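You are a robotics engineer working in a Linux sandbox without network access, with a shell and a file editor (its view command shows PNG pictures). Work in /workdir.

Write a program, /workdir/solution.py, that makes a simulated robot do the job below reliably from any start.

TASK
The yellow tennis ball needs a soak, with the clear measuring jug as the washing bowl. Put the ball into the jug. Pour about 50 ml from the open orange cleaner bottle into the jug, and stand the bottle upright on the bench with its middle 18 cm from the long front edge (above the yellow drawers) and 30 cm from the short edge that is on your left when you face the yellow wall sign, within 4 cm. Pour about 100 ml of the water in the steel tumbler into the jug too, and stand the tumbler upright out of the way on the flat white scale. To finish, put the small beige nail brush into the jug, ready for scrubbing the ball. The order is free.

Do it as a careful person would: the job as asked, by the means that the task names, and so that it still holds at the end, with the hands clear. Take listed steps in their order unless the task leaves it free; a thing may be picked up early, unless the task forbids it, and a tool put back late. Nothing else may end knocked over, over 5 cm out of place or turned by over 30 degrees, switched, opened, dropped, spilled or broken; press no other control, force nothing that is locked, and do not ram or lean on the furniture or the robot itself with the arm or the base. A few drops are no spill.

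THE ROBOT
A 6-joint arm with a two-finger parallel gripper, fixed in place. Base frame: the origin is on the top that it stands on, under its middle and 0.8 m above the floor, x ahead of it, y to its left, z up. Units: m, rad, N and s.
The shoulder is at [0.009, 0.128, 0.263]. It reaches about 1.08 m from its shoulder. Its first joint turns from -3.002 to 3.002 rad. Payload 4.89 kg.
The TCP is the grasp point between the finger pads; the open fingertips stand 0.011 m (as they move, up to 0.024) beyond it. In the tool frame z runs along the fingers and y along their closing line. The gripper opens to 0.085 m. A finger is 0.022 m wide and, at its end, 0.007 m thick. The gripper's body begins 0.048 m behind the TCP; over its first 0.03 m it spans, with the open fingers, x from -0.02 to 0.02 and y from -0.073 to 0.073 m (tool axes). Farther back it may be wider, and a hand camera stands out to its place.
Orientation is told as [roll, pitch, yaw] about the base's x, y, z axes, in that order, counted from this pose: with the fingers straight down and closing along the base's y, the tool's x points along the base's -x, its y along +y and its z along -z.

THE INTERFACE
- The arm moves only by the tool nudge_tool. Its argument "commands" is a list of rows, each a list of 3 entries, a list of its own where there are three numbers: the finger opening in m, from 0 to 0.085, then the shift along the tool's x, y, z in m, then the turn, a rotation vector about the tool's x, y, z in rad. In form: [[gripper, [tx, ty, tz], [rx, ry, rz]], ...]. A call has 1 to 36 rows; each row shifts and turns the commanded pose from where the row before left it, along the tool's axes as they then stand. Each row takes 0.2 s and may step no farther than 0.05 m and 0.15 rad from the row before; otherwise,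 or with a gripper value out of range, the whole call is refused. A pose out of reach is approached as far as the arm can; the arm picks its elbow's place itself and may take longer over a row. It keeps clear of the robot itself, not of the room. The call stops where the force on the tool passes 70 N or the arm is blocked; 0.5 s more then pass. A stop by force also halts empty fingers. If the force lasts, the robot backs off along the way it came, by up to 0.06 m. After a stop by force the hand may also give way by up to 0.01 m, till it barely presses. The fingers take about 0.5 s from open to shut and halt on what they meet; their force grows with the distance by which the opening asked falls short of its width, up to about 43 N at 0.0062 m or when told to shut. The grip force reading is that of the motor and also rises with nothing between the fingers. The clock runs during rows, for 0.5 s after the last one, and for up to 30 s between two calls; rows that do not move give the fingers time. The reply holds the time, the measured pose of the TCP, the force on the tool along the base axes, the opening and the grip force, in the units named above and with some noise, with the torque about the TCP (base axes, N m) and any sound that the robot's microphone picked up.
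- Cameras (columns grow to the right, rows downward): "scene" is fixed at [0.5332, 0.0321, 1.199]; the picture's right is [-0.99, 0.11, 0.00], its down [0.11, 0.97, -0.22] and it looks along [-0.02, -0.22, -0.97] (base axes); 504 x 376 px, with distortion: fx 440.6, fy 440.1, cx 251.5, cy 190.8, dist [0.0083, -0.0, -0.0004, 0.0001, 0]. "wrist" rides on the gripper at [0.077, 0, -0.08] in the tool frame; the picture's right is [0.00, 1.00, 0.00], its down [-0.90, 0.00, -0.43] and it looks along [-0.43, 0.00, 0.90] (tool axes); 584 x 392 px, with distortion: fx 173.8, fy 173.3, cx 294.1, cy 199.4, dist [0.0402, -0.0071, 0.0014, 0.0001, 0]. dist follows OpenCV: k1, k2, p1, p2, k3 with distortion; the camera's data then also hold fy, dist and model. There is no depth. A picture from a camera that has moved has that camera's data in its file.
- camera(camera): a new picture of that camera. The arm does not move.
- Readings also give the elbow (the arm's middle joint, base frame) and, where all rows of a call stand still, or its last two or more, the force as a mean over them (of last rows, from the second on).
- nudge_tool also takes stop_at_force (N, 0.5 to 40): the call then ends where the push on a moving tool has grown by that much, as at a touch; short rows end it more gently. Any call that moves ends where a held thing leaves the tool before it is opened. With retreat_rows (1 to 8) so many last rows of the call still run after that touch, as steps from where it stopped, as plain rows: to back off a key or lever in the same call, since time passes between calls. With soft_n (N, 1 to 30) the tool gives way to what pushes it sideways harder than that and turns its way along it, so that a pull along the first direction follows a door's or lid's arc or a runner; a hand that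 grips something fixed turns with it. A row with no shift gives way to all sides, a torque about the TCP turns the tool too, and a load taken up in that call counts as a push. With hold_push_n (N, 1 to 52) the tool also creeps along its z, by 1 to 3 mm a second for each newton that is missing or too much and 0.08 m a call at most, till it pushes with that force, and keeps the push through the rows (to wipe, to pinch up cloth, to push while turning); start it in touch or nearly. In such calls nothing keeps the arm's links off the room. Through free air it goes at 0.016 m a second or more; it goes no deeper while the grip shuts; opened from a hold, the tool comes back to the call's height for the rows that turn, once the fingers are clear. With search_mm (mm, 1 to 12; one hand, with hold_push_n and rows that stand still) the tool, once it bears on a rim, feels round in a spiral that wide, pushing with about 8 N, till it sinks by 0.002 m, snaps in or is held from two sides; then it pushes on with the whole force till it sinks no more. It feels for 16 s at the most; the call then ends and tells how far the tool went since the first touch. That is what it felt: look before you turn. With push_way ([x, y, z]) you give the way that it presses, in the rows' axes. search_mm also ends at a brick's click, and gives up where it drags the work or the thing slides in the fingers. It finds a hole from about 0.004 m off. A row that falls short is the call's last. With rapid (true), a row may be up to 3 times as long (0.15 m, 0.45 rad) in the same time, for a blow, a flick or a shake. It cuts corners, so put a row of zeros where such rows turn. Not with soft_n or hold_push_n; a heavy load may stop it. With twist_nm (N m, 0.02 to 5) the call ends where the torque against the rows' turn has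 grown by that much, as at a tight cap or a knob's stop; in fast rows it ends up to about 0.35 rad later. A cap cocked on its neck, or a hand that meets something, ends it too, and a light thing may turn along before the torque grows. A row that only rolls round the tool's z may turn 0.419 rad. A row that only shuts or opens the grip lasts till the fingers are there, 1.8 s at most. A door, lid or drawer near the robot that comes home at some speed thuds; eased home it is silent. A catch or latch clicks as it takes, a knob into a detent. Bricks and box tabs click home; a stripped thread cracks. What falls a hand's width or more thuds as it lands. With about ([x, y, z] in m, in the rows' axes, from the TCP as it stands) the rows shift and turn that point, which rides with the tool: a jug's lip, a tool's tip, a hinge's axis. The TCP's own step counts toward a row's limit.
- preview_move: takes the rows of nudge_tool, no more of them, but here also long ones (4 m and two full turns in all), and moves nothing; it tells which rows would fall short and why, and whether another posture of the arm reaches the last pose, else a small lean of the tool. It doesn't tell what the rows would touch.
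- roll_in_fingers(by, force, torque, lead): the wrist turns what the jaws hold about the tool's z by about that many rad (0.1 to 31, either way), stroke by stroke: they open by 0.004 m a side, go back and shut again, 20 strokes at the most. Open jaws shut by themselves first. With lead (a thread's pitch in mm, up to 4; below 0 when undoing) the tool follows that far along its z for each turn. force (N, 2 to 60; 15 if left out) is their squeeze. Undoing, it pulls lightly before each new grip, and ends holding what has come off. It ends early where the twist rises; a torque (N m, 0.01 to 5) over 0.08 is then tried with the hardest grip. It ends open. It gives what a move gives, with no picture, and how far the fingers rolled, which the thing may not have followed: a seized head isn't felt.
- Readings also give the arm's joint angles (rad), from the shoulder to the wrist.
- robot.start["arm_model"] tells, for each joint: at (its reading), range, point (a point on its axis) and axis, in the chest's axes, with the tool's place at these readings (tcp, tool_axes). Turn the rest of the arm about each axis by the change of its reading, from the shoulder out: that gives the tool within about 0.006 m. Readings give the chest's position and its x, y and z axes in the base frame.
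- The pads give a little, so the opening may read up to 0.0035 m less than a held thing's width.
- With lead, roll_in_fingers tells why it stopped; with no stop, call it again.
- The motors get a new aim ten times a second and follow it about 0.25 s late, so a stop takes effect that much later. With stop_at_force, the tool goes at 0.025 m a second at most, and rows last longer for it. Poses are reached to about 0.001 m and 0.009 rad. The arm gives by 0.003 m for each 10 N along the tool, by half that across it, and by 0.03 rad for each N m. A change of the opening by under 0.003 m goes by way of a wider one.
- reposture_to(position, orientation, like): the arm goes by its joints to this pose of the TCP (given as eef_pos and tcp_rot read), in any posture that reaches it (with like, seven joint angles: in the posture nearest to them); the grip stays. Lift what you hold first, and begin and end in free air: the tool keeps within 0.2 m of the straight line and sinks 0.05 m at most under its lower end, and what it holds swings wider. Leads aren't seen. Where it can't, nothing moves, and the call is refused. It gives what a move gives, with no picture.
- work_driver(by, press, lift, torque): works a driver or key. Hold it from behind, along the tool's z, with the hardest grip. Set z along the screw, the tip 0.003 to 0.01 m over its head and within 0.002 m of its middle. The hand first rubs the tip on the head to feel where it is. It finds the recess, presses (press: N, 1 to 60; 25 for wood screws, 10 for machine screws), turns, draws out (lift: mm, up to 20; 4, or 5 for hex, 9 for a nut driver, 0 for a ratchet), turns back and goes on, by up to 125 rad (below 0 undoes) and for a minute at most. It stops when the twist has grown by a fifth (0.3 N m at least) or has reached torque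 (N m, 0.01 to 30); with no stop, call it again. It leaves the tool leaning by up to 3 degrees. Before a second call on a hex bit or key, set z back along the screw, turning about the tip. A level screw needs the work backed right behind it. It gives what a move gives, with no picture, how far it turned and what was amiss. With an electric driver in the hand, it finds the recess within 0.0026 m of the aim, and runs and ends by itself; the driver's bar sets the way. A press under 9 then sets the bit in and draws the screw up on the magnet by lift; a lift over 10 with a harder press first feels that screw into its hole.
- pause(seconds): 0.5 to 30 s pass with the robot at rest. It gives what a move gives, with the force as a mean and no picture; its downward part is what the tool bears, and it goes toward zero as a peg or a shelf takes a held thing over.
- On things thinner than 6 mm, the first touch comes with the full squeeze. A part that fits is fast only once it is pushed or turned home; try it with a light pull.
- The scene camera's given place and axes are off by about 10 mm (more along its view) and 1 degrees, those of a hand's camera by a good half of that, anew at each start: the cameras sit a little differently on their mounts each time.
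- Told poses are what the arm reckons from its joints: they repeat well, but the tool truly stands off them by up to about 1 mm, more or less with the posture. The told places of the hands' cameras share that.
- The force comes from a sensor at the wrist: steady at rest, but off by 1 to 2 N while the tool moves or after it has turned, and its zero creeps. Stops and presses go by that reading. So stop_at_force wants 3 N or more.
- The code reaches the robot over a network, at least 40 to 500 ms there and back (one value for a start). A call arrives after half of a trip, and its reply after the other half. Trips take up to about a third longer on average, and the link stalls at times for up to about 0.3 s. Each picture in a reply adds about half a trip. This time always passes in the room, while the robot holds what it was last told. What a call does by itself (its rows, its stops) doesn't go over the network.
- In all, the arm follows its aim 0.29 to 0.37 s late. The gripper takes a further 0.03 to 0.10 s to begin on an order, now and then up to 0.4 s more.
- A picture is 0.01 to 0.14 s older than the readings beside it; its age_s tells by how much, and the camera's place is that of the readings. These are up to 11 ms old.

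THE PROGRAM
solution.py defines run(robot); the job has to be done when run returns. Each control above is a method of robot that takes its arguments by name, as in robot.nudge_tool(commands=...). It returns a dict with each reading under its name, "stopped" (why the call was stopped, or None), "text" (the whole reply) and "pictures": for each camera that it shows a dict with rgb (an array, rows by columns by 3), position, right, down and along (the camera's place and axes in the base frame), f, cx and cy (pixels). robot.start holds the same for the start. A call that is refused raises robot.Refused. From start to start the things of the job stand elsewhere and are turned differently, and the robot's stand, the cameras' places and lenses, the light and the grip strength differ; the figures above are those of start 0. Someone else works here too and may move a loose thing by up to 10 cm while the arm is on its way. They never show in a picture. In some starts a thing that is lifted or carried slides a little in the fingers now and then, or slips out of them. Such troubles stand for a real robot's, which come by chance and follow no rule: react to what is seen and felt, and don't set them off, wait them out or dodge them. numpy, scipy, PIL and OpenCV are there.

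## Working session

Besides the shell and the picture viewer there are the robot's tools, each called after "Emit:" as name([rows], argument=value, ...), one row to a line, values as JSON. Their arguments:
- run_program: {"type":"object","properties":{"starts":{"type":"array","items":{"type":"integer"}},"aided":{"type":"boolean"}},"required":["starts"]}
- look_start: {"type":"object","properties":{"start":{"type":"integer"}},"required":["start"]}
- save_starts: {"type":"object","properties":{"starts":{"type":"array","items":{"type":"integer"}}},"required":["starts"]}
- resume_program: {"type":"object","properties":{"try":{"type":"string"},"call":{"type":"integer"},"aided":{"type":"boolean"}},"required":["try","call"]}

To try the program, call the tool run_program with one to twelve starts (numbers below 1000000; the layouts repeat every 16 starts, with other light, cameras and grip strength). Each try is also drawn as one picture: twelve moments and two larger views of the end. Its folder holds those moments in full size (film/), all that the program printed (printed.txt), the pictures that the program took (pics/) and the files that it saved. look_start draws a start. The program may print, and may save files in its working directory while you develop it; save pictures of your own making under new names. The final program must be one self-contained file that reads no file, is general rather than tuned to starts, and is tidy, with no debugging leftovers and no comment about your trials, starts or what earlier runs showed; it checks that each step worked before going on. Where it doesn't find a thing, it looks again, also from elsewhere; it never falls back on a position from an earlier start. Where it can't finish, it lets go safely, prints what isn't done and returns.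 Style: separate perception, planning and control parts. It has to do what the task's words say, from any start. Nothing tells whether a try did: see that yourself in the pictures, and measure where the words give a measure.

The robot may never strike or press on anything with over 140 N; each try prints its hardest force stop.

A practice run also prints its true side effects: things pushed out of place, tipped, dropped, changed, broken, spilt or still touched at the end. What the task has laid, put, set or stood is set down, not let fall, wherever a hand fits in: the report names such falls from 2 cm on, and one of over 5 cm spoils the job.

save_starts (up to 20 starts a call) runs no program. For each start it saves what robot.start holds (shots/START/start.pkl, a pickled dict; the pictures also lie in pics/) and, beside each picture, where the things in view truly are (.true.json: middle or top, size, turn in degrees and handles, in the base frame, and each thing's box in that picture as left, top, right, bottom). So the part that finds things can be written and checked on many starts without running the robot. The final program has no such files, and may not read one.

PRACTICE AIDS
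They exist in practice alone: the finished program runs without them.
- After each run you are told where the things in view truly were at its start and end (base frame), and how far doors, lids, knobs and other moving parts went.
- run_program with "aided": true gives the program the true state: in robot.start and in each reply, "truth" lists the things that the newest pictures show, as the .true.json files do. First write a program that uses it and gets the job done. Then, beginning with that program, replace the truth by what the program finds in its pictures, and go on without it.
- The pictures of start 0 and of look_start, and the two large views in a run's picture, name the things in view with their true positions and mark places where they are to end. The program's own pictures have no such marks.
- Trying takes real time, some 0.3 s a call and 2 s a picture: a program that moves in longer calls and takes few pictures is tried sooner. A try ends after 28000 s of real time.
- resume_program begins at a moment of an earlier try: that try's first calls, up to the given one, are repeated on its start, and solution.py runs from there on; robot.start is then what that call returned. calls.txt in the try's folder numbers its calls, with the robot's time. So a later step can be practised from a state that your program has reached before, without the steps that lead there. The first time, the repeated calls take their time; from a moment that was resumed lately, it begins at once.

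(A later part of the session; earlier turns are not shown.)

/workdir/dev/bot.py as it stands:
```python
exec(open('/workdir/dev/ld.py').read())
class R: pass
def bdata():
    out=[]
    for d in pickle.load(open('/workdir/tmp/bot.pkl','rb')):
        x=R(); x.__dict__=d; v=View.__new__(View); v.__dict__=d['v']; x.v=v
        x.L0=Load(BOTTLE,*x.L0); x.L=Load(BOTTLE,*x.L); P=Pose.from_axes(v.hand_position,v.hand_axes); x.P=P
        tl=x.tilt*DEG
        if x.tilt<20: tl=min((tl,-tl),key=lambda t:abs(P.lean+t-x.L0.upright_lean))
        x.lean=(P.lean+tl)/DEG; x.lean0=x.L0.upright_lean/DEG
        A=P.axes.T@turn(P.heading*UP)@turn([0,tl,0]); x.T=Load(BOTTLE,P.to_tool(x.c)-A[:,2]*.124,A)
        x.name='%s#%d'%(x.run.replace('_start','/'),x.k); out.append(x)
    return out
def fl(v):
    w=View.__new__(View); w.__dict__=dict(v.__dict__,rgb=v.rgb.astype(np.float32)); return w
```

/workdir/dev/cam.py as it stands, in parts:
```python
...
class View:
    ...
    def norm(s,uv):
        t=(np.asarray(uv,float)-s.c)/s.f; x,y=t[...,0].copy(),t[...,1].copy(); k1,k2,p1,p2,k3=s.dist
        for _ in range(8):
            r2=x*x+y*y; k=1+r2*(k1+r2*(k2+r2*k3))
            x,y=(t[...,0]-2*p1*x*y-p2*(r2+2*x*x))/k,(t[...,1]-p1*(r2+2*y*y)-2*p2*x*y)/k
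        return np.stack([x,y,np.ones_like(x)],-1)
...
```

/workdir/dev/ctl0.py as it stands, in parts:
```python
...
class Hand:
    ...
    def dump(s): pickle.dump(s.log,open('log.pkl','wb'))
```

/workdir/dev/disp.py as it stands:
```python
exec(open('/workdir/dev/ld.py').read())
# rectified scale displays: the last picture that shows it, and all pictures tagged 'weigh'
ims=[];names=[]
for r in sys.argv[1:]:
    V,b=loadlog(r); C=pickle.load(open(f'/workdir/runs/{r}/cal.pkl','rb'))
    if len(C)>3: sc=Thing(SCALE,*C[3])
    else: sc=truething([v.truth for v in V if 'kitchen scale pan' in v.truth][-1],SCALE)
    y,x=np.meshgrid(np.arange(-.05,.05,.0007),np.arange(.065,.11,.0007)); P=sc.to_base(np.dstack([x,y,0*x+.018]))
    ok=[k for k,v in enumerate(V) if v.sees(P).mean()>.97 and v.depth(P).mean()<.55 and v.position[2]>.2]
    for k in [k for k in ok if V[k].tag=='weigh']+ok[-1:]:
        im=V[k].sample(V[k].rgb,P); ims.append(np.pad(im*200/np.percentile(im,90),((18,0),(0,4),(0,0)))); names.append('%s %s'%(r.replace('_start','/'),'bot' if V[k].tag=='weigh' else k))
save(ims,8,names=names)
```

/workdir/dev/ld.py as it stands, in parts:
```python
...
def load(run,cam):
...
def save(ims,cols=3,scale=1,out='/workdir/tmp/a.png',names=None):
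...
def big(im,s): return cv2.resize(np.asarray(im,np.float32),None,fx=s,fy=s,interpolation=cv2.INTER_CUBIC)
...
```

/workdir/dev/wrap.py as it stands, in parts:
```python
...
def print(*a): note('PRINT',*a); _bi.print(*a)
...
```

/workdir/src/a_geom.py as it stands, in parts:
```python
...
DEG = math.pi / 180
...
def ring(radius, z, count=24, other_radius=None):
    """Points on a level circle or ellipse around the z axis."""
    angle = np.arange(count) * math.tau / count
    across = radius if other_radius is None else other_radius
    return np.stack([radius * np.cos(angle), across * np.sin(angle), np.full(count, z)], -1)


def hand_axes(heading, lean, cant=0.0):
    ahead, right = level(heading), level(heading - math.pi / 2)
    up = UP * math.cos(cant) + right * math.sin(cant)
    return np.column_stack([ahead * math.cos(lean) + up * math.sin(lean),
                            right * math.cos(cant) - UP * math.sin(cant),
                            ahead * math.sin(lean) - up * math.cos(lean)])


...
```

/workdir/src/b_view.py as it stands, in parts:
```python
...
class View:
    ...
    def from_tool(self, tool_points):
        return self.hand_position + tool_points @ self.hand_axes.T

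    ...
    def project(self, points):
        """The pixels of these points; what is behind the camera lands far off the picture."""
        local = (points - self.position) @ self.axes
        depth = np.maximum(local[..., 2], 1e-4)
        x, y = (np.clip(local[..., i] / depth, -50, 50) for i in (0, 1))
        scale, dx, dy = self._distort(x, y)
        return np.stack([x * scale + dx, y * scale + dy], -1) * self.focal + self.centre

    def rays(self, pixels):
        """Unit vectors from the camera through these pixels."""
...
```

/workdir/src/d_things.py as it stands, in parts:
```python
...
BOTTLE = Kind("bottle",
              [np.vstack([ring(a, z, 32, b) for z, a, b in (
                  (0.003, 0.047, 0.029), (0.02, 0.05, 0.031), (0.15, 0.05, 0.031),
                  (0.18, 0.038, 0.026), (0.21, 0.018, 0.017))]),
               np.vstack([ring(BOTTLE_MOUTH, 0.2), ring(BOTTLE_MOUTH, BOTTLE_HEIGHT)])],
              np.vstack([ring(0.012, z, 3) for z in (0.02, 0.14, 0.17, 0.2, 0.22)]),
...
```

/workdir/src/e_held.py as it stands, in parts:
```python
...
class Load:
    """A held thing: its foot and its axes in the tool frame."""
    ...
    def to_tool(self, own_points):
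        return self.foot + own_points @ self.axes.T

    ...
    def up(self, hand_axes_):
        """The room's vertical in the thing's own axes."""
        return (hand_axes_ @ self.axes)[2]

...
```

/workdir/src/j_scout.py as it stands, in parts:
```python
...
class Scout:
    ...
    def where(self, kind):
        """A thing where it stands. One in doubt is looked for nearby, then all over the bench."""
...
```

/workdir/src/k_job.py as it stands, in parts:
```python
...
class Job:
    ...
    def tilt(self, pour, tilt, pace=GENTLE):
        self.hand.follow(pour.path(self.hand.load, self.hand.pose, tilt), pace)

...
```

Emit:
resume_program(try="022_start13", call=103, aided=true)

```text
start 13: the program ran to its end; ended at 313 s after 55 calls; force stops 0; side effects: none; picture: runs/026_start13/film.png
truly, at the start (base frame, m): tennis ball middle [0.6, 0.064, 0.033], turned 138.0 degrees; measuring jug middle [0.755, -0.046, 0.073], turned -93.0 degrees; cleaner bottle middle [0.6, -0.08, 0.124], turned 90.0 degrees; cleaning bench top top [0.58, -0.24, 0.0], turned 90.0 degrees; steel tumbler middle [0.298, -0.11, 0.053], turned -107.0 degrees; kitchen scale pan top [0.4, -0.518, 0.018], turned -180.0 degrees; nail brush middle [0.43, 0.078, 0.017], turned 47.0 degrees
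truly, at the end (base frame, m): tennis ball middle [0.6, 0.064, 0.033], turned 138.0 degrees; measuring jug middle [0.755, -0.046, 0.073], turned -93.0 degrees; cleaner bottle middle [0.4, -0.516, 0.142], turned 139.0 degrees; cleaning bench top top [0.58, -0.24, 0.0], turned 90.0 degrees; steel tumbler middle [0.298, -0.11, 0.053], turned -107.0 degrees; nail brush middle [0.43, 0.078, 0.017], turned 47.0 degrees; kitchen scale tare button middle [0.345, -0.414, 0.019], slid to -0.0 (shut 0.0, open 0.002); short two and a half kilo dumbbell middle [0.28, -0.26, 0.059], turned -180.0 degrees; kitchen scale middle [0.4, -0.5, 0.009], turned -180.0 degrees; short five kilo dumbbell middle [0.52, -0.26, 0.073], turned -180.0 degrees; dial middle [0.08, -0.53, 0.048], turned to 0.0 degrees (shut 0.0, open 355.0); kitchen timer middle [0.08, -0.53, 0.017], turned -180.0 degrees; bench wipes pack lid middle [0.029, -0.245, 0.055], turned to -0.0 degrees (shut 0.0, open 150.0); wipes pack middle [0.03, -0.245, 0.024], turned -180.0 degrees; surface spray bottle middle [0.72, -0.52, 0.135], turned -90.0 degrees
truly, parts that move: kitchen scale tare button slides from 0 (shut) to 2 (open) mm: -0 at the start, -0 to -0 on the way, -0 at the end; bench wipes pack lid turns from 0 (shut) to 150 (open) degrees: -0 at the start, -0 to -0 on the way, -0 at the end; middle bench drawer slides from 0 (shut) to 360 (open) mm: 0 at the start, 0 to 0 on the way, 0 at the end; left bench drawer slides from 0 (shut) to 360 (open) mm: 0 at the start, 0 to 0 on the way, 0 at the end; dial turns from 0 (shut) to 355 (open) degrees: 0 at the start, 0 to 0 on the way, 0 at the end; spray bottle trigger turns from 0 (shut) to 20 (open) degrees: -0 at the start, -0 to -0 on the way, -0 at the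 end
```

```bash
cd /workdir; python3 dev/disp.py 026_start13; cat > tmp/v.py <<'E'
exec(open('/workdir/dev/bot.py').read())
D=bdata(); ims=[np.array(Image.open('tmp/a.png'))]; names=['']
for n in ['022/13#%d'%k for k in (21,23,26,27,29,30,33,36)]+['022/10#%d'%k for k in (23,25,28)]:
    x=[x for x in D if x.name==n][0]; im=255*(fl(x.v).rgb/255)**.6; ims.append(im[0:230,150:440]); names.append('%s t%d y%d'%(n,x.tilt,x.yaw))
save(ims,4,names=names)
E
python3 tmp/v.py
```

```text
(no output)
```

View /workdir/tmp/a.png

```text
read_image /workdir/tmp/a.png failed: ret.returncode=1, ret.stderr=b'convert: the picture is 4704x690 pixels; each side may be at most 4096\n'
```

```bash
cd /workdir && python3 dev/disp.py 026_start13; sed -i "s/ims=\[np.array(Image.open('tmp\/a.png'))\]/ims=[np.array(Image.open('tmp\/a.png'))[:,:290]]/" tmp/v.py; python3 tmp/v.py
```

```text
(no output)
```

View /workdir/tmp/a.png

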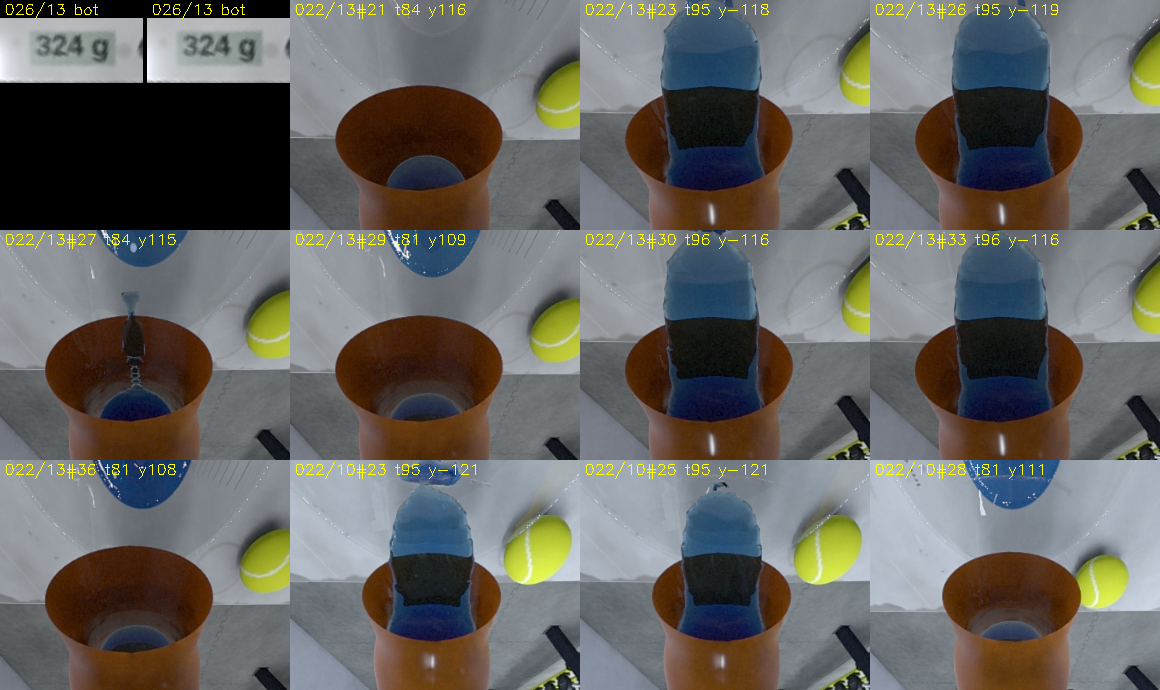

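```bash
cd /workdir && cat > dev/t_b2.py <<'E'
exec(open('/workdir/dev/bot.py').read())
import itertools
D=bdata(); F=pickle.load(open('/workdir/tmp/botfit.pkl','rb'))
AFTER={'024_start1':348,'024_start4':333,'024_start9':345}
def known():
    out=[]
    for (r,g),G in itertools.groupby(D,lambda x:(x.run,x.g)):
        n=0; was=False; since=9
        for x in G:
            x.E=Load(BOTTLE,*F[x.name][:2]); x.t=x.E.tilt(x.v.hand_axes)/DEG; x.strip=F[x.name][2]
            if x.t>90: n+=not was; was=True; since=0; continue
            was=False; since+=1
            if not 78.5<x.t<88.5 or (r,g) in(('024_start9',3),) or (r=='024_start12' and g>=4 and x.k>113): continue
            x.w=386 if n==0 else None
            if r in AFTER and (g>4 or n): x.w=AFTER[r]
            if r=='022_start13' and n==2: x.w=324
            x.since=since; x.n=n; out.append(x)
    return out
def contour(v,L):
    r,g,b=cv2.split(cv2.GaussianBlur(big(v.rgb,3),(0,0),2.4)); m=np.zeros(r.shape,np.uint8)
    ms=[]
    for z,rad in((.233,.0155),(.217,.0155)):
        m=np.zeros(r.shape,np.uint8); cv2.fillConvexPoly(m,((v.project(v.from_tool(L.to_tool(ring(rad,z,60))))+.5)*3).astype(np.int32),1); ms.append(m)
    m=ms[0]&ms[1]
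    blue=((b>r)&(m>0)).astype(np.uint8); blue=ndimage.binary_opening(blue,iterations=3).astype(np.uint8)
    cs,_=cv2.findContours(blue,cv2.RETR_EXTERNAL,cv2.CHAIN_APPROX_NONE)
    if not cs: return None
    c=max(cs,key=len)[:,0]; inner=ndimage.binary_erosion(m,iterations=6); c=c[inner[c[:,1],c[:,0]]]
    return ((c+.5)/3-.5)[::4]
if __name__=='__main__':
    K=known(); C={}
    for x in K:
        c=contour(fl(x.v),x.E)
        if c is not None and len(c)>8:
            v=x.v; rays=v.rays(c)@v.hand_axes@x.E.axes; cam=((v.position-v.hand_position)@v.hand_axes-x.E.foot)@x.E.axes
            C[x.name]=dict(rays=rays,cam=cam,up=x.E.up(v.hand_axes),w=x.w,t=x.t,lean=x.E.upright_lean/DEG,since=x.since,strip=x.strip,run=x.run,g=x.g,n=x.n,terr=x.E.upright_lean/DEG-x.lean)
    pickle.dump(C,open('/workdir/tmp/cont.pkl','wb')); print(len(K),len(C))
E
python3 dev/t_b2.py; cat > dev/t_b3.py <<'E'
import pickle,numpy as np
from scipy import optimize
C=pickle.load(open('/workdir/tmp/cont.pkl','rb'))
def planept(c,o):
    tip=np.array([o,0,.2473-o/.541]); s=((tip-c['cam'])@c['up'])/(c['rays']@c['up']); return c['cam']+c['rays']*s[:,None]
def offs(p,w,t): q=t-84; return (28+(p[0]-p[1]*q-w)/(p[2]-.3*q))/1000
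def gap(p,c,o):
    P=planept(c,o); u=.2-P[:,2]
    a=.541*(.0473+u)+p[7]*u+p[8]*u*u; b=p[3]+p[4]*u+p[5]*u*u; n=p[6]
    f=lambda P:(np.abs(P[:,0]/a)**n+np.abs(P[:,1]/b)**n)**(1/n)-1
    return f(P)*.025*1e3,P
K=[c for c in C.values() if c['w'] and c['since']>1]
p0=np.array([323,19.3,17.4,.022,.35,-3,2.2,0,0])
for c in K:
    P=planept(c,offs(p0,c['w'],c['t'])); c['rays']=c['rays'][(P[:,2]>.17)&(P[:,2]<.22)]
K=[c for c in K if len(c['rays'])>5]
def res(p): return np.concatenate([gap(p,c,offs(p,c['w'],c['t']))[0]/np.sqrt(len(c['rays'])/30) for c in K])
p=optimize.least_squares(res,p0,x_scale=[5,1,1,.001,.05,1,.1,.05,1],loss='cauchy',f_scale=.3).x; print(p.round(4),np.median(np.abs(res(p))))
import itertools
for (r,g,n),G in itertools.groupby(C.values(),lambda c:(c['run'],c['g'],c['n'])):
    o=[];G=list(G)
    for c in G:
        if len(c['rays'])<6: continue
        def cost(w):
            gp,P=gap(p,c,offs(p,w,c['t'])); ok=(P[:,2]>.17); return np.where(ok,np.log1p((np.nan_to_num(gp,nan=9)/.4)**2),1.5).mean()
        ws=np.arange(260,460,1.); w=ws[np.argmin([cost(w) for w in ws])]; o.append('%.0f'%w)
    print(r[1:].replace('_start','/'),g,'L%.0f'%G[0]['lean'],'cam %.0f %.0f'%(G[0]['cam'][0]*1e3,G[0]['cam'][2]*1e3),'te%+.1f'%np.mean([c['terr'] for c in G]),G[0]['w'],':',' '.join(o))
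E
python3 dev/t_b3.py 2>/dev/null
```

```text
221 211
[-5.2353170e+02  5.7635000e+01  3.5638480e+02  9.1720000e-01
 -5.4853000e+01  1.2814792e+03  8.7650000e-01 -4.8680000e-01
 -1.9921000e+00] 0.09382288481636772
19/2 0 L58 cam -34 254 te-0.1 386 : 405 408 402
19/2 0 L58 cam -34 254 te+0.1 None : 359 335 332
19/5 0 L58 cam -32 258 te-0.4 386 : 391 408 402
19/5 0 L58 cam -32 258 te-0.5 None : 311 292 276
19/13 0 L48 cam -13 263 te+0.6 386 : 409 266 430 459 459 396 272
19/13 0 L45 cam -8 263 te+0.2 None : 378 266 260
22/13 0 L59 cam -32 254 te+0.5 386 : 417 408 394
22/13 0 L59 cam -32 254 te+0.8 None : 399 366 366
22/13 0 L58 cam -32 254 te+0.3 324 : 362 325 325
22/8 0 L58 cam -29 247 te-0.3 386 : 391 405 407
22/8 0 L58 cam -29 247 te-0.3 None : 350 305 295
22/12 0 L58 cam -25 245 te-0.3 386 : 424 424 430
22/12 0 L58 cam -24 245 te-0.2 None : 366 339 324
22/3 0 L58 cam -33 252 te-0.5 386 : 404 409 412
22/3 0 L58 cam -33 252 te-0.6 None : 363 329 315
22/3 0 L58 cam -33 252 te-0.3 None : 312 285 268
22/10 0 L58 cam -38 260 te+0.1 386 : 422 417 398
22/10 0 L58 cam -38 260 te+0.1 None : 354 353 347
22/15 1 L51 cam -22 264 te+0.4 386 : 385 362 327
22/15 1 L51 cam -22 264 te+0.1 None : 341 332 377
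22/15 1 L51 cam -21 264 te+0.5 None : 328 331 366
22/6 0 L58 cam -33 251 te-0.3 386 : 417 419 416
22/6 0 L58 cam -33 252 te-0.2 None : 360 297 289
24/1 0 L37 cam 7 260 te+0.0 386 : 
24/1 1 L52 cam -17 254 te-0.5 386 : 381 360 358 395 364
24/1 2 L58 cam -28 251 te-0.2 386 : 351 379 390 394 370
24/1 3 L55 cam -22 260 te-0.3 386 : 383 357 360 360 331
24/1 4 L49 cam -12 255 te-0.1 386 : 418 366 355 315 290 312
24/1 4 L49 cam -11 255 te-0.1 348 : 294 332 382 381
24/1 5 L58 cam -28 251 te-0.5 348 : 299 323 347 333 306
24/1 6 L44 cam -4 258 te-0.2 348 : 345 344 428 459
24/1 7 L54 cam -20 252 te-0.3 348 : 335 328 335 337
24/12 0 L45 cam -5 254 te-0.3 386 : 264 292 352 417 459
24/12 1 L54 cam -19 245 te-0.3 386 : 388 388 404 427 430
24/12 3 L55 cam -20 254 te-0.4 386 : 400 378 387 395 376
24/12 4 L50 cam -13 247 te+0.1 386 : 444 402 413 388 394 394
24/4 0 L45 cam -15 271 te-0.3 386 : 325 316 328 369 425
24/4 1 L54 cam -31 267 te-0.3 386 : 391 377 382 387 336
24/4 2 L62 cam -47 261 te-0.3 386 : 426 450 444 403
24/4 3 L50 cam -23 276 te-0.3 386 : 459 377 347 319 266
24/4 4 L49 cam -20 270 te-0.2 386 : 441 374 359 335 260 287
24/4 4 L49 cam -20 270 te-0.1 333 : 290 344 371 424
24/4 5 L58 cam -40 264 te-0.2 333 : 315 324 324 306
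24/4 6 L45 cam -13 275 te-0.2 333 : 459
24/4 7 L53 cam -29 267 te-0.3 333 : 373 334 342 323
24/9 0 L37 cam 4 266 te-0.9 386 : 
24/9 1 L52 cam -22 264 te-1.4 386 : 355 343 331 343 336
24/9 2 L62 cam -42 253 te-0.6 386 : 428
24/9 4 L49 cam -16 260 te-0.2 386 : 453 409 375 351 282 308
24/9 4 L49 cam -16 260 te-0.2 345 : 341 338 368 412
24/9 5 L58 cam -32 258 te+0.4 345 : 306 311 325 304
24/9 6 L46 cam -11 264 te-0.3 345 : 405 364 364 380
24/9 7 L54 cam -26 258 te-0.1 345 : 322 325 334 328
```

```bash
cd /workdir && cat > dev/t_b3.py <<'E'
import pickle,numpy as np,itertools
from scipy import optimize
C=pickle.load(open('/workdir/tmp/cont.pkl','rb'))
PH=np.radians(np.linspace(-70,70,57))
def offs(p,w,t): q=t-84; return (28+(p[0]-p[1]*q-w)/(p[2]-.3*q))/1000
def curve(p,up,o):
    # cone: P = base + u*slope
    n=p[6]; c=np.cos(PH)**(2/n); s=np.sign(PH)*np.abs(np.sin(PH))**(2/n)
    base=np.column_stack([(.0256)*c,p[3]*s,0*c+.2]); sl=np.column_stack([p[7]*c,p[4]*s,0*c-1]); q=np.column_stack([p[8]*c,p[5]*s,0*c])
    tip=np.array([o,0,.2473-o/.541]); h=tip@up; u=np.zeros(len(PH))
    for _ in range(4): u=np.clip(u-((base+u[:,None]*sl+u[:,None]**2*q)@up-h)/np.minimum((sl+2*u[:,None]*q)@up,-.02)*-1*-1 if False else u-((base+u[:,None]*sl+u[:,None]**2*q)@up-h)/np.minimum((sl+2*u[:,None]*q)@up,-.02),-.03,.06)
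    return base+u[:,None]*sl+u[:,None]**2*q
def flat(r): return r[:,:2]/-r[:,2:]*174
def gap(p,c,o):
    P=curve(p,c['up'],o); A=flat(P-c['cam']); B=flat(c['rays']); d=A[1:]-A[:-1]; t=np.clip(((B[:,None]-A[:-1])*d).sum(-1)/((d*d).sum(-1)+1e-9),0,1)
    e=B[:,None]-A[:-1]-t[...,None]*d; dist=np.linalg.norm(e,axis=-1); j=dist.argmin(1); i=np.arange(len(B))
    return dist[i,j]*np.sign(e[i,j,0]*d[j,1]-e[i,j,1]*d[j,0]),P[j]
p0=np.array([323,19.3,17.4,.022,.35,-3,2.2,.541,0])
for c in C.values():
    o=offs(p0,c['w'] or 340,c['t']); tip=np.array([o,0,.2473-o/.541]); s=((tip-c['cam'])@c['up'])/(c['rays']@c['up']); P=c['cam']+c['rays']*s[:,None]
    c['rays']=c['rays'][(P[:,2]>ZMIN)&(s>0)] if (ZMIN:=.178) else 0
K=[c for c in C.values() if c['w'] and c['since']>1 and len(c['rays'])>5 and abs(c['terr'])<1.5]
def res(p): return np.concatenate([gap(p,c,offs(p,c['w'],c['t']))[0]/np.sqrt(len(c['rays'])/30) for c in K]+[(p-p0)/[10,2,2,.01,.3,10,1,.1,5]])
p=optimize.least_squares(res,p0,x_scale=[5,1,1,.001,.05,1,.1,.05,1],loss='cauchy',f_scale=1,max_nfev=30).x; print(p.round(4).tolist(),np.median(np.abs(res(p))))
E=[]
for (r,g,n),G in itertools.groupby(C.values(),lambda c:(c['run'],c['g'],c['n'])):
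    o=[];G=list(G)
    for c in G:
        if len(c['rays'])<6: continue
        ws=np.arange(260,460,2.); w=ws[np.argmin([np.log1p(gap(p,c,offs(p,w,c['t']))[0]**2).mean() for w in ws])]; o.append('%.0f'%w)
    if o: print(r[1:].replace('_start','/'),g,'L%.0f'%G[0]['lean'],'cam %.0f %.0f'%(G[0]['cam'][0]*1e3,G[0]['cam'][2]*1e3),G[0]['w'],':',' '.join(o))
E
python3 dev/t_b3.py 2>&1 | paste - - | column -t -s$'\t'
```

```text
bash: column: command not found
```

```bash
cd /workdir && wc -l src/*.py && cat build.sh && cat src/a_geom.py src/b_view.py
```

```text
  135 src/a_geom.py
  141 src/b_view.py
  185 src/c_bench.py
  307 src/d_things.py
  230 src/e_held.py
  443 src/g_plan.py
  147 src/h_ctrl.py
  156 src/j_scout.py
  309 src/k_job.py
 2053 total
#!/bin/sh
cd /workdir; cat src/[a-y]_*.py "$@" > solution.py; python3 -c "import ast;ast.parse(open('solution.py').read())"
"""Soak a tennis ball: dose cleaner and water into a jug, then put the ball and a brush in.

The file has five parts: geometry, perception (pictures to places), planning (places to hand
poses), control (hand poses to robot calls) and the job itself. Units are m, rad and ml.
"""
import math
from collections import Counter
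from contextlib import suppress
from dataclasses import dataclass, replace
from itertools import product

import cv2
import numpy as np
from scipy import ndimage, optimize, spatial
from scipy.spatial.transform import Rotation

# ======================================================================================
# Geometry
# ======================================================================================

DEG = math.pi / 180
UP = np.array([0.0, 0.0, 1.0])
FULL_OPENING = 0.085
CAMERA_IN_TOOL = np.array([0.077, 0.0, -0.08])
CAMERA_PITCH = 25 * DEG  # at this lean of the hand its camera looks straight down


class Failure(Exception):
    """A step cannot be done, or its check shows that it did not work."""


class NoRoom(Failure):
    """No pose or way is in reach and clear."""


class Mishap(Failure):
    """Something went otherwise than planned, and the step is worth another try."""


class NoWay(NoRoom, Mishap):
    """No way leads to a chosen pose, but another pose may do."""


def level(heading):
    """The level unit vector with this heading."""
    return np.array([math.cos(heading), math.sin(heading), 0.0])


def at_height(point, z):
    return np.array([point[0], point[1], z], float)


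def bearing(vector):
    return math.atan2(vector[1], vector[0])


def wrap(angle):
    return (angle + math.pi) % math.tau - math.pi


def distance(a, b):
    """The distance of two points as seen from above."""
    return math.hypot(a[0] - b[0], a[1] - b[1])


def turn(rotation_vector):
    return Rotation.from_rotvec(rotation_vector).as_matrix()


def turn_between(first, second):
    """The rotation vector from one set of axes to another, in the first one's terms."""
    return Rotation.from_matrix(first.T @ second).as_rotvec()


def ring(radius, z, count=24, other_radius=None):
    """Points on a level circle or ellipse around the z axis."""
    angle = np.arange(count) * math.tau / count
    across = radius if other_radius is None else other_radius
    return np.stack([radius * np.cos(angle), across * np.sin(angle), np.full(count, z)], -1)


def hand_axes(heading, lean, cant=0.0):
    ahead, right = level(heading), level(heading - math.pi / 2)
    up = UP * math.cos(cant) + right * math.sin(cant)
    return np.column_stack([ahead * math.cos(lean) + up * math.sin(lean),
                            right * math.cos(cant) - UP * math.sin(cant),
                            ahead * math.sin(lean) - up * math.cos(lean)])


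@dataclass(frozen=True)
class Pose:
    """A hand pose.

    The fingers lean from straight down toward the heading, and the camera rides on that side.
    The cant tips the closing line out of the level.
    """
    position: np.ndarray
    heading: float
    lean: float
    cant: float = 0.0

    @classmethod
    def putting(cls, tool_point, place, *angles):
        """The pose that brings a point which rides with the tool to a place."""
        return cls(place - hand_axes(*angles) @ tool_point, *angles)

    @classmethod
    def from_axes(cls, position, axes):
        heading = bearing(axes[:, 1]) + math.pi / 2
        x, _, z = level(heading) @ axes
        return cls(position, heading, math.atan2(z, x), -math.asin(axes[2, 1]))

    @property
    def angles(self):
        return np.array([self.heading, self.lean, self.cant])

    @property
    def axes(self):
        return hand_axes(self.heading, self.lean, self.cant)

    def to_base(self, tool_points):
        return self.position + tool_points @ self.axes.T

    def to_tool(self, points):
        return (points - self.position) @ self.axes

    def shifted(self, shift):
        return replace(self, position=self.position + shift)

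    def backed_off(self, way, slope):
        """Moved up and back along a line that leans by the slope from the vertical."""
        return self.shifted(-way * hand_axes(self.heading, slope, self.cant)[:, 2])

    def raised_to(self, z):
        return replace(self, position=at_height(self.position, max(z, self.position[2])))


# ======================================================================================
# Perception: pictures
# ======================================================================================

def hand_hulls(opening):
    """Corner points, in the tool frame, of convex bodies that together hold the gripper."""
    def slab(half_x, outline):
        return np.array([[x, y, z] for x in (-half_x, half_x) for y, z in outline])

    pad = opening / 2
    tip = 0.025 - 0.014 * (opening / FULL_OPENING) ** 3
    finger = slab(0.011, [(pad, tip), (pad + 0.008, tip), (pad + 0.015, tip - 0.04),
                          (pad, tip - 0.04)])
    outer_link = slab(0.014, [(pad + 0.002, tip - 0.04), (pad + 0.032, tip - 0.046),
                              (0.069, -0.078), (0.069, -0.094), (0.02, -0.094)])
    inner_link = slab(0.02, [(pad + 0.001, tip - 0.041), (pad + 0.014, tip - 0.041),
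                             (0.02, -0.08), (0.006, -0.074)])
    palm = np.vstack([slab(0.02, [(-0.025, -0.051), (0.025, -0.051)]),
                      ring(0.039, -0.066, 12), ring(0.039, -0.14, 12)])
    sides = [finger, outer_link, inner_link]
    return sides + [hull * [1, -1, 1] for hull in sides] + [palm]


def told_place(picture):
    """The position and the axes of a picture's camera, as the robot tells them."""
    left, _, right = np.linalg.svd(np.column_stack(
        [picture["right"], picture["down"], picture["along"]]))
    return np.array(picture["position"], float), left @ right


class Camera:
    """The hand's camera. Its true place on the mount is found from the pictures."""

    def __init__(self, picture, hand_position, hand_axes_):
        position, axes = told_place(picture)
        self.hand_offset = (hand_position - position) @ axes  # the hand, in the camera's frame
        self.hand_turn = axes.T @ hand_axes_
        self.mount_error = np.zeros(6)  # a shift and a turn along the camera's own axes
        self.bench_colour = np.full(3, 128, np.float32)


class View:
    """One picture of the hand's camera, with the hand pose that goes with it."""

    def __init__(self, picture, camera, opening):
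        self.camera = camera
        self.rgb = np.asarray(picture["rgb"], np.float32)
        self.told_position, self.told_axes = told_place(picture)
        self.hand_position = self.told_position + self.told_axes @ camera.hand_offset
        self.hand_axes = self.told_axes @ camera.hand_turn
        self.focal = np.array([picture["f"], picture.get("fy", picture["f"])])
        self.centre = np.array([picture["cx"], picture["cy"]])
        self.distortion = np.array(picture.get("dist", np.zeros(5)), float)
        self.opening = opening
        self.update()

    def update(self):
        """Takes over the present estimate of the mount."""
        self.place(self.camera.mount_error)
        self.clear = self.uncovered(hand_hulls(self.opening))

    def place(self, mount_error):
        self.position = self.told_position + self.told_axes @ mount_error[:3]
        self.axes = self.told_axes @ turn(mount_error[3:])

    def uncovered(self, tool_hulls, margin=5):
        """The pixels that these bodies, which ride with the tool, leave free."""
        covered = np.zeros(self.rgb.shape[:2], np.uint8)
        for hull in tool_hulls:
            pairs = np.linspace(hull[:, None], hull[None, :], 5).reshape(-1, 3)
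            points = self.from_tool(pairs)
            points = points[self.depth(points) > 0.006]
            if len(points) > 2:
                outline = cv2.convexHull(np.round(self.project(points)).astype(np.int32))
                cv2.fillConvexPoly(covered, outline, 1)
        return cv2.dilate(covered, np.ones((2 * margin + 1,) * 2, np.uint8)) == 0

    def from_tool(self, tool_points):
        return self.hand_position + tool_points @ self.hand_axes.T

    def depth(self, points):
        return (points - self.position) @ self.axes[:, 2]

    def _distort(self, x, y):
        k1, k2, p1, p2, k3 = self.distortion
        r2 = np.minimum(x * x + y * y, 5.0)
        scale = 1 + r2 * (k1 + r2 * (k2 + r2 * k3))
        return (scale, 2 * p1 * x * y + p2 * (r2 + 2 * x * x),
                p1 * (r2 + 2 * y * y) + 2 * p2 * x * y)

    def project(self, points):
        """The pixels of these points; what is behind the camera lands far off the picture."""
        local = (points - self.position) @ self.axes
        depth = np.maximum(local[..., 2], 1e-4)
        x, y = (np.clip(local[..., i] / depth, -50, 50) for i in (0, 1))
        scale, dx, dy = self._distort(x, y)
        return np.stack([x * scale + dx, y * scale + dy], -1) * self.focal + self.centre

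    def rays(self, pixels):
        """Unit vectors from the camera through these pixels."""
        u, v = np.moveaxis((pixels - self.centre) / self.focal, -1, 0)
        x, y = u, v
        for _ in range(6):
            scale, dx, dy = self._distort(x, y)
            x, y = (u - dx) / scale, (v - dy) / scale
        rays = np.stack([x, y, np.ones_like(x)], -1) @ self.axes.T
        return rays / np.linalg.norm(rays, axis=-1, keepdims=True)

    def on_plane(self, pixels, z=0.0):
        """Where these pixels meet a level plane; rays that miss it end far away."""
        rays = self.rays(pixels)
        reach = (self.position[2] - z) / np.maximum(-rays[..., 2], 1e-3)
        return self.position + rays * reach[..., None]

    def all_pixels(self):
        return np.dstack(np.indices(self.clear.shape)[::-1]).astype(float)

    def sample(self, image, points):
        """The values of an image of this view at these points, and 0 off the picture."""
        return sample_pixels(image, self.project(points))

    def sees(self, points):
        return self.sample(self.clear, points) > 0.99


def sample_pixels(image, pixels):
    flat = pixels.reshape(-1, 2).astype(np.float32)
    width = 1024
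    padded = np.resize(flat, (-(-len(flat) // width), width, 2))
    values = cv2.remap(np.asarray(image, np.float32), padded, None, cv2.INTER_LINEAR)
    values = values.reshape((-1,) + image.shape[2:])[:len(flat)]
    return values.reshape(pixels.shape[:-1] + image.shape[2:])


def grid(low, high, step):
    """Points on the bench plane; the first index runs along x."""
    x, y = np.meshgrid(np.arange(low[0], high[0], step), np.arange(low[1], high[1], step),
                       indexing="ij")
    return np.dstack([x, y, np.zeros_like(x)])
```

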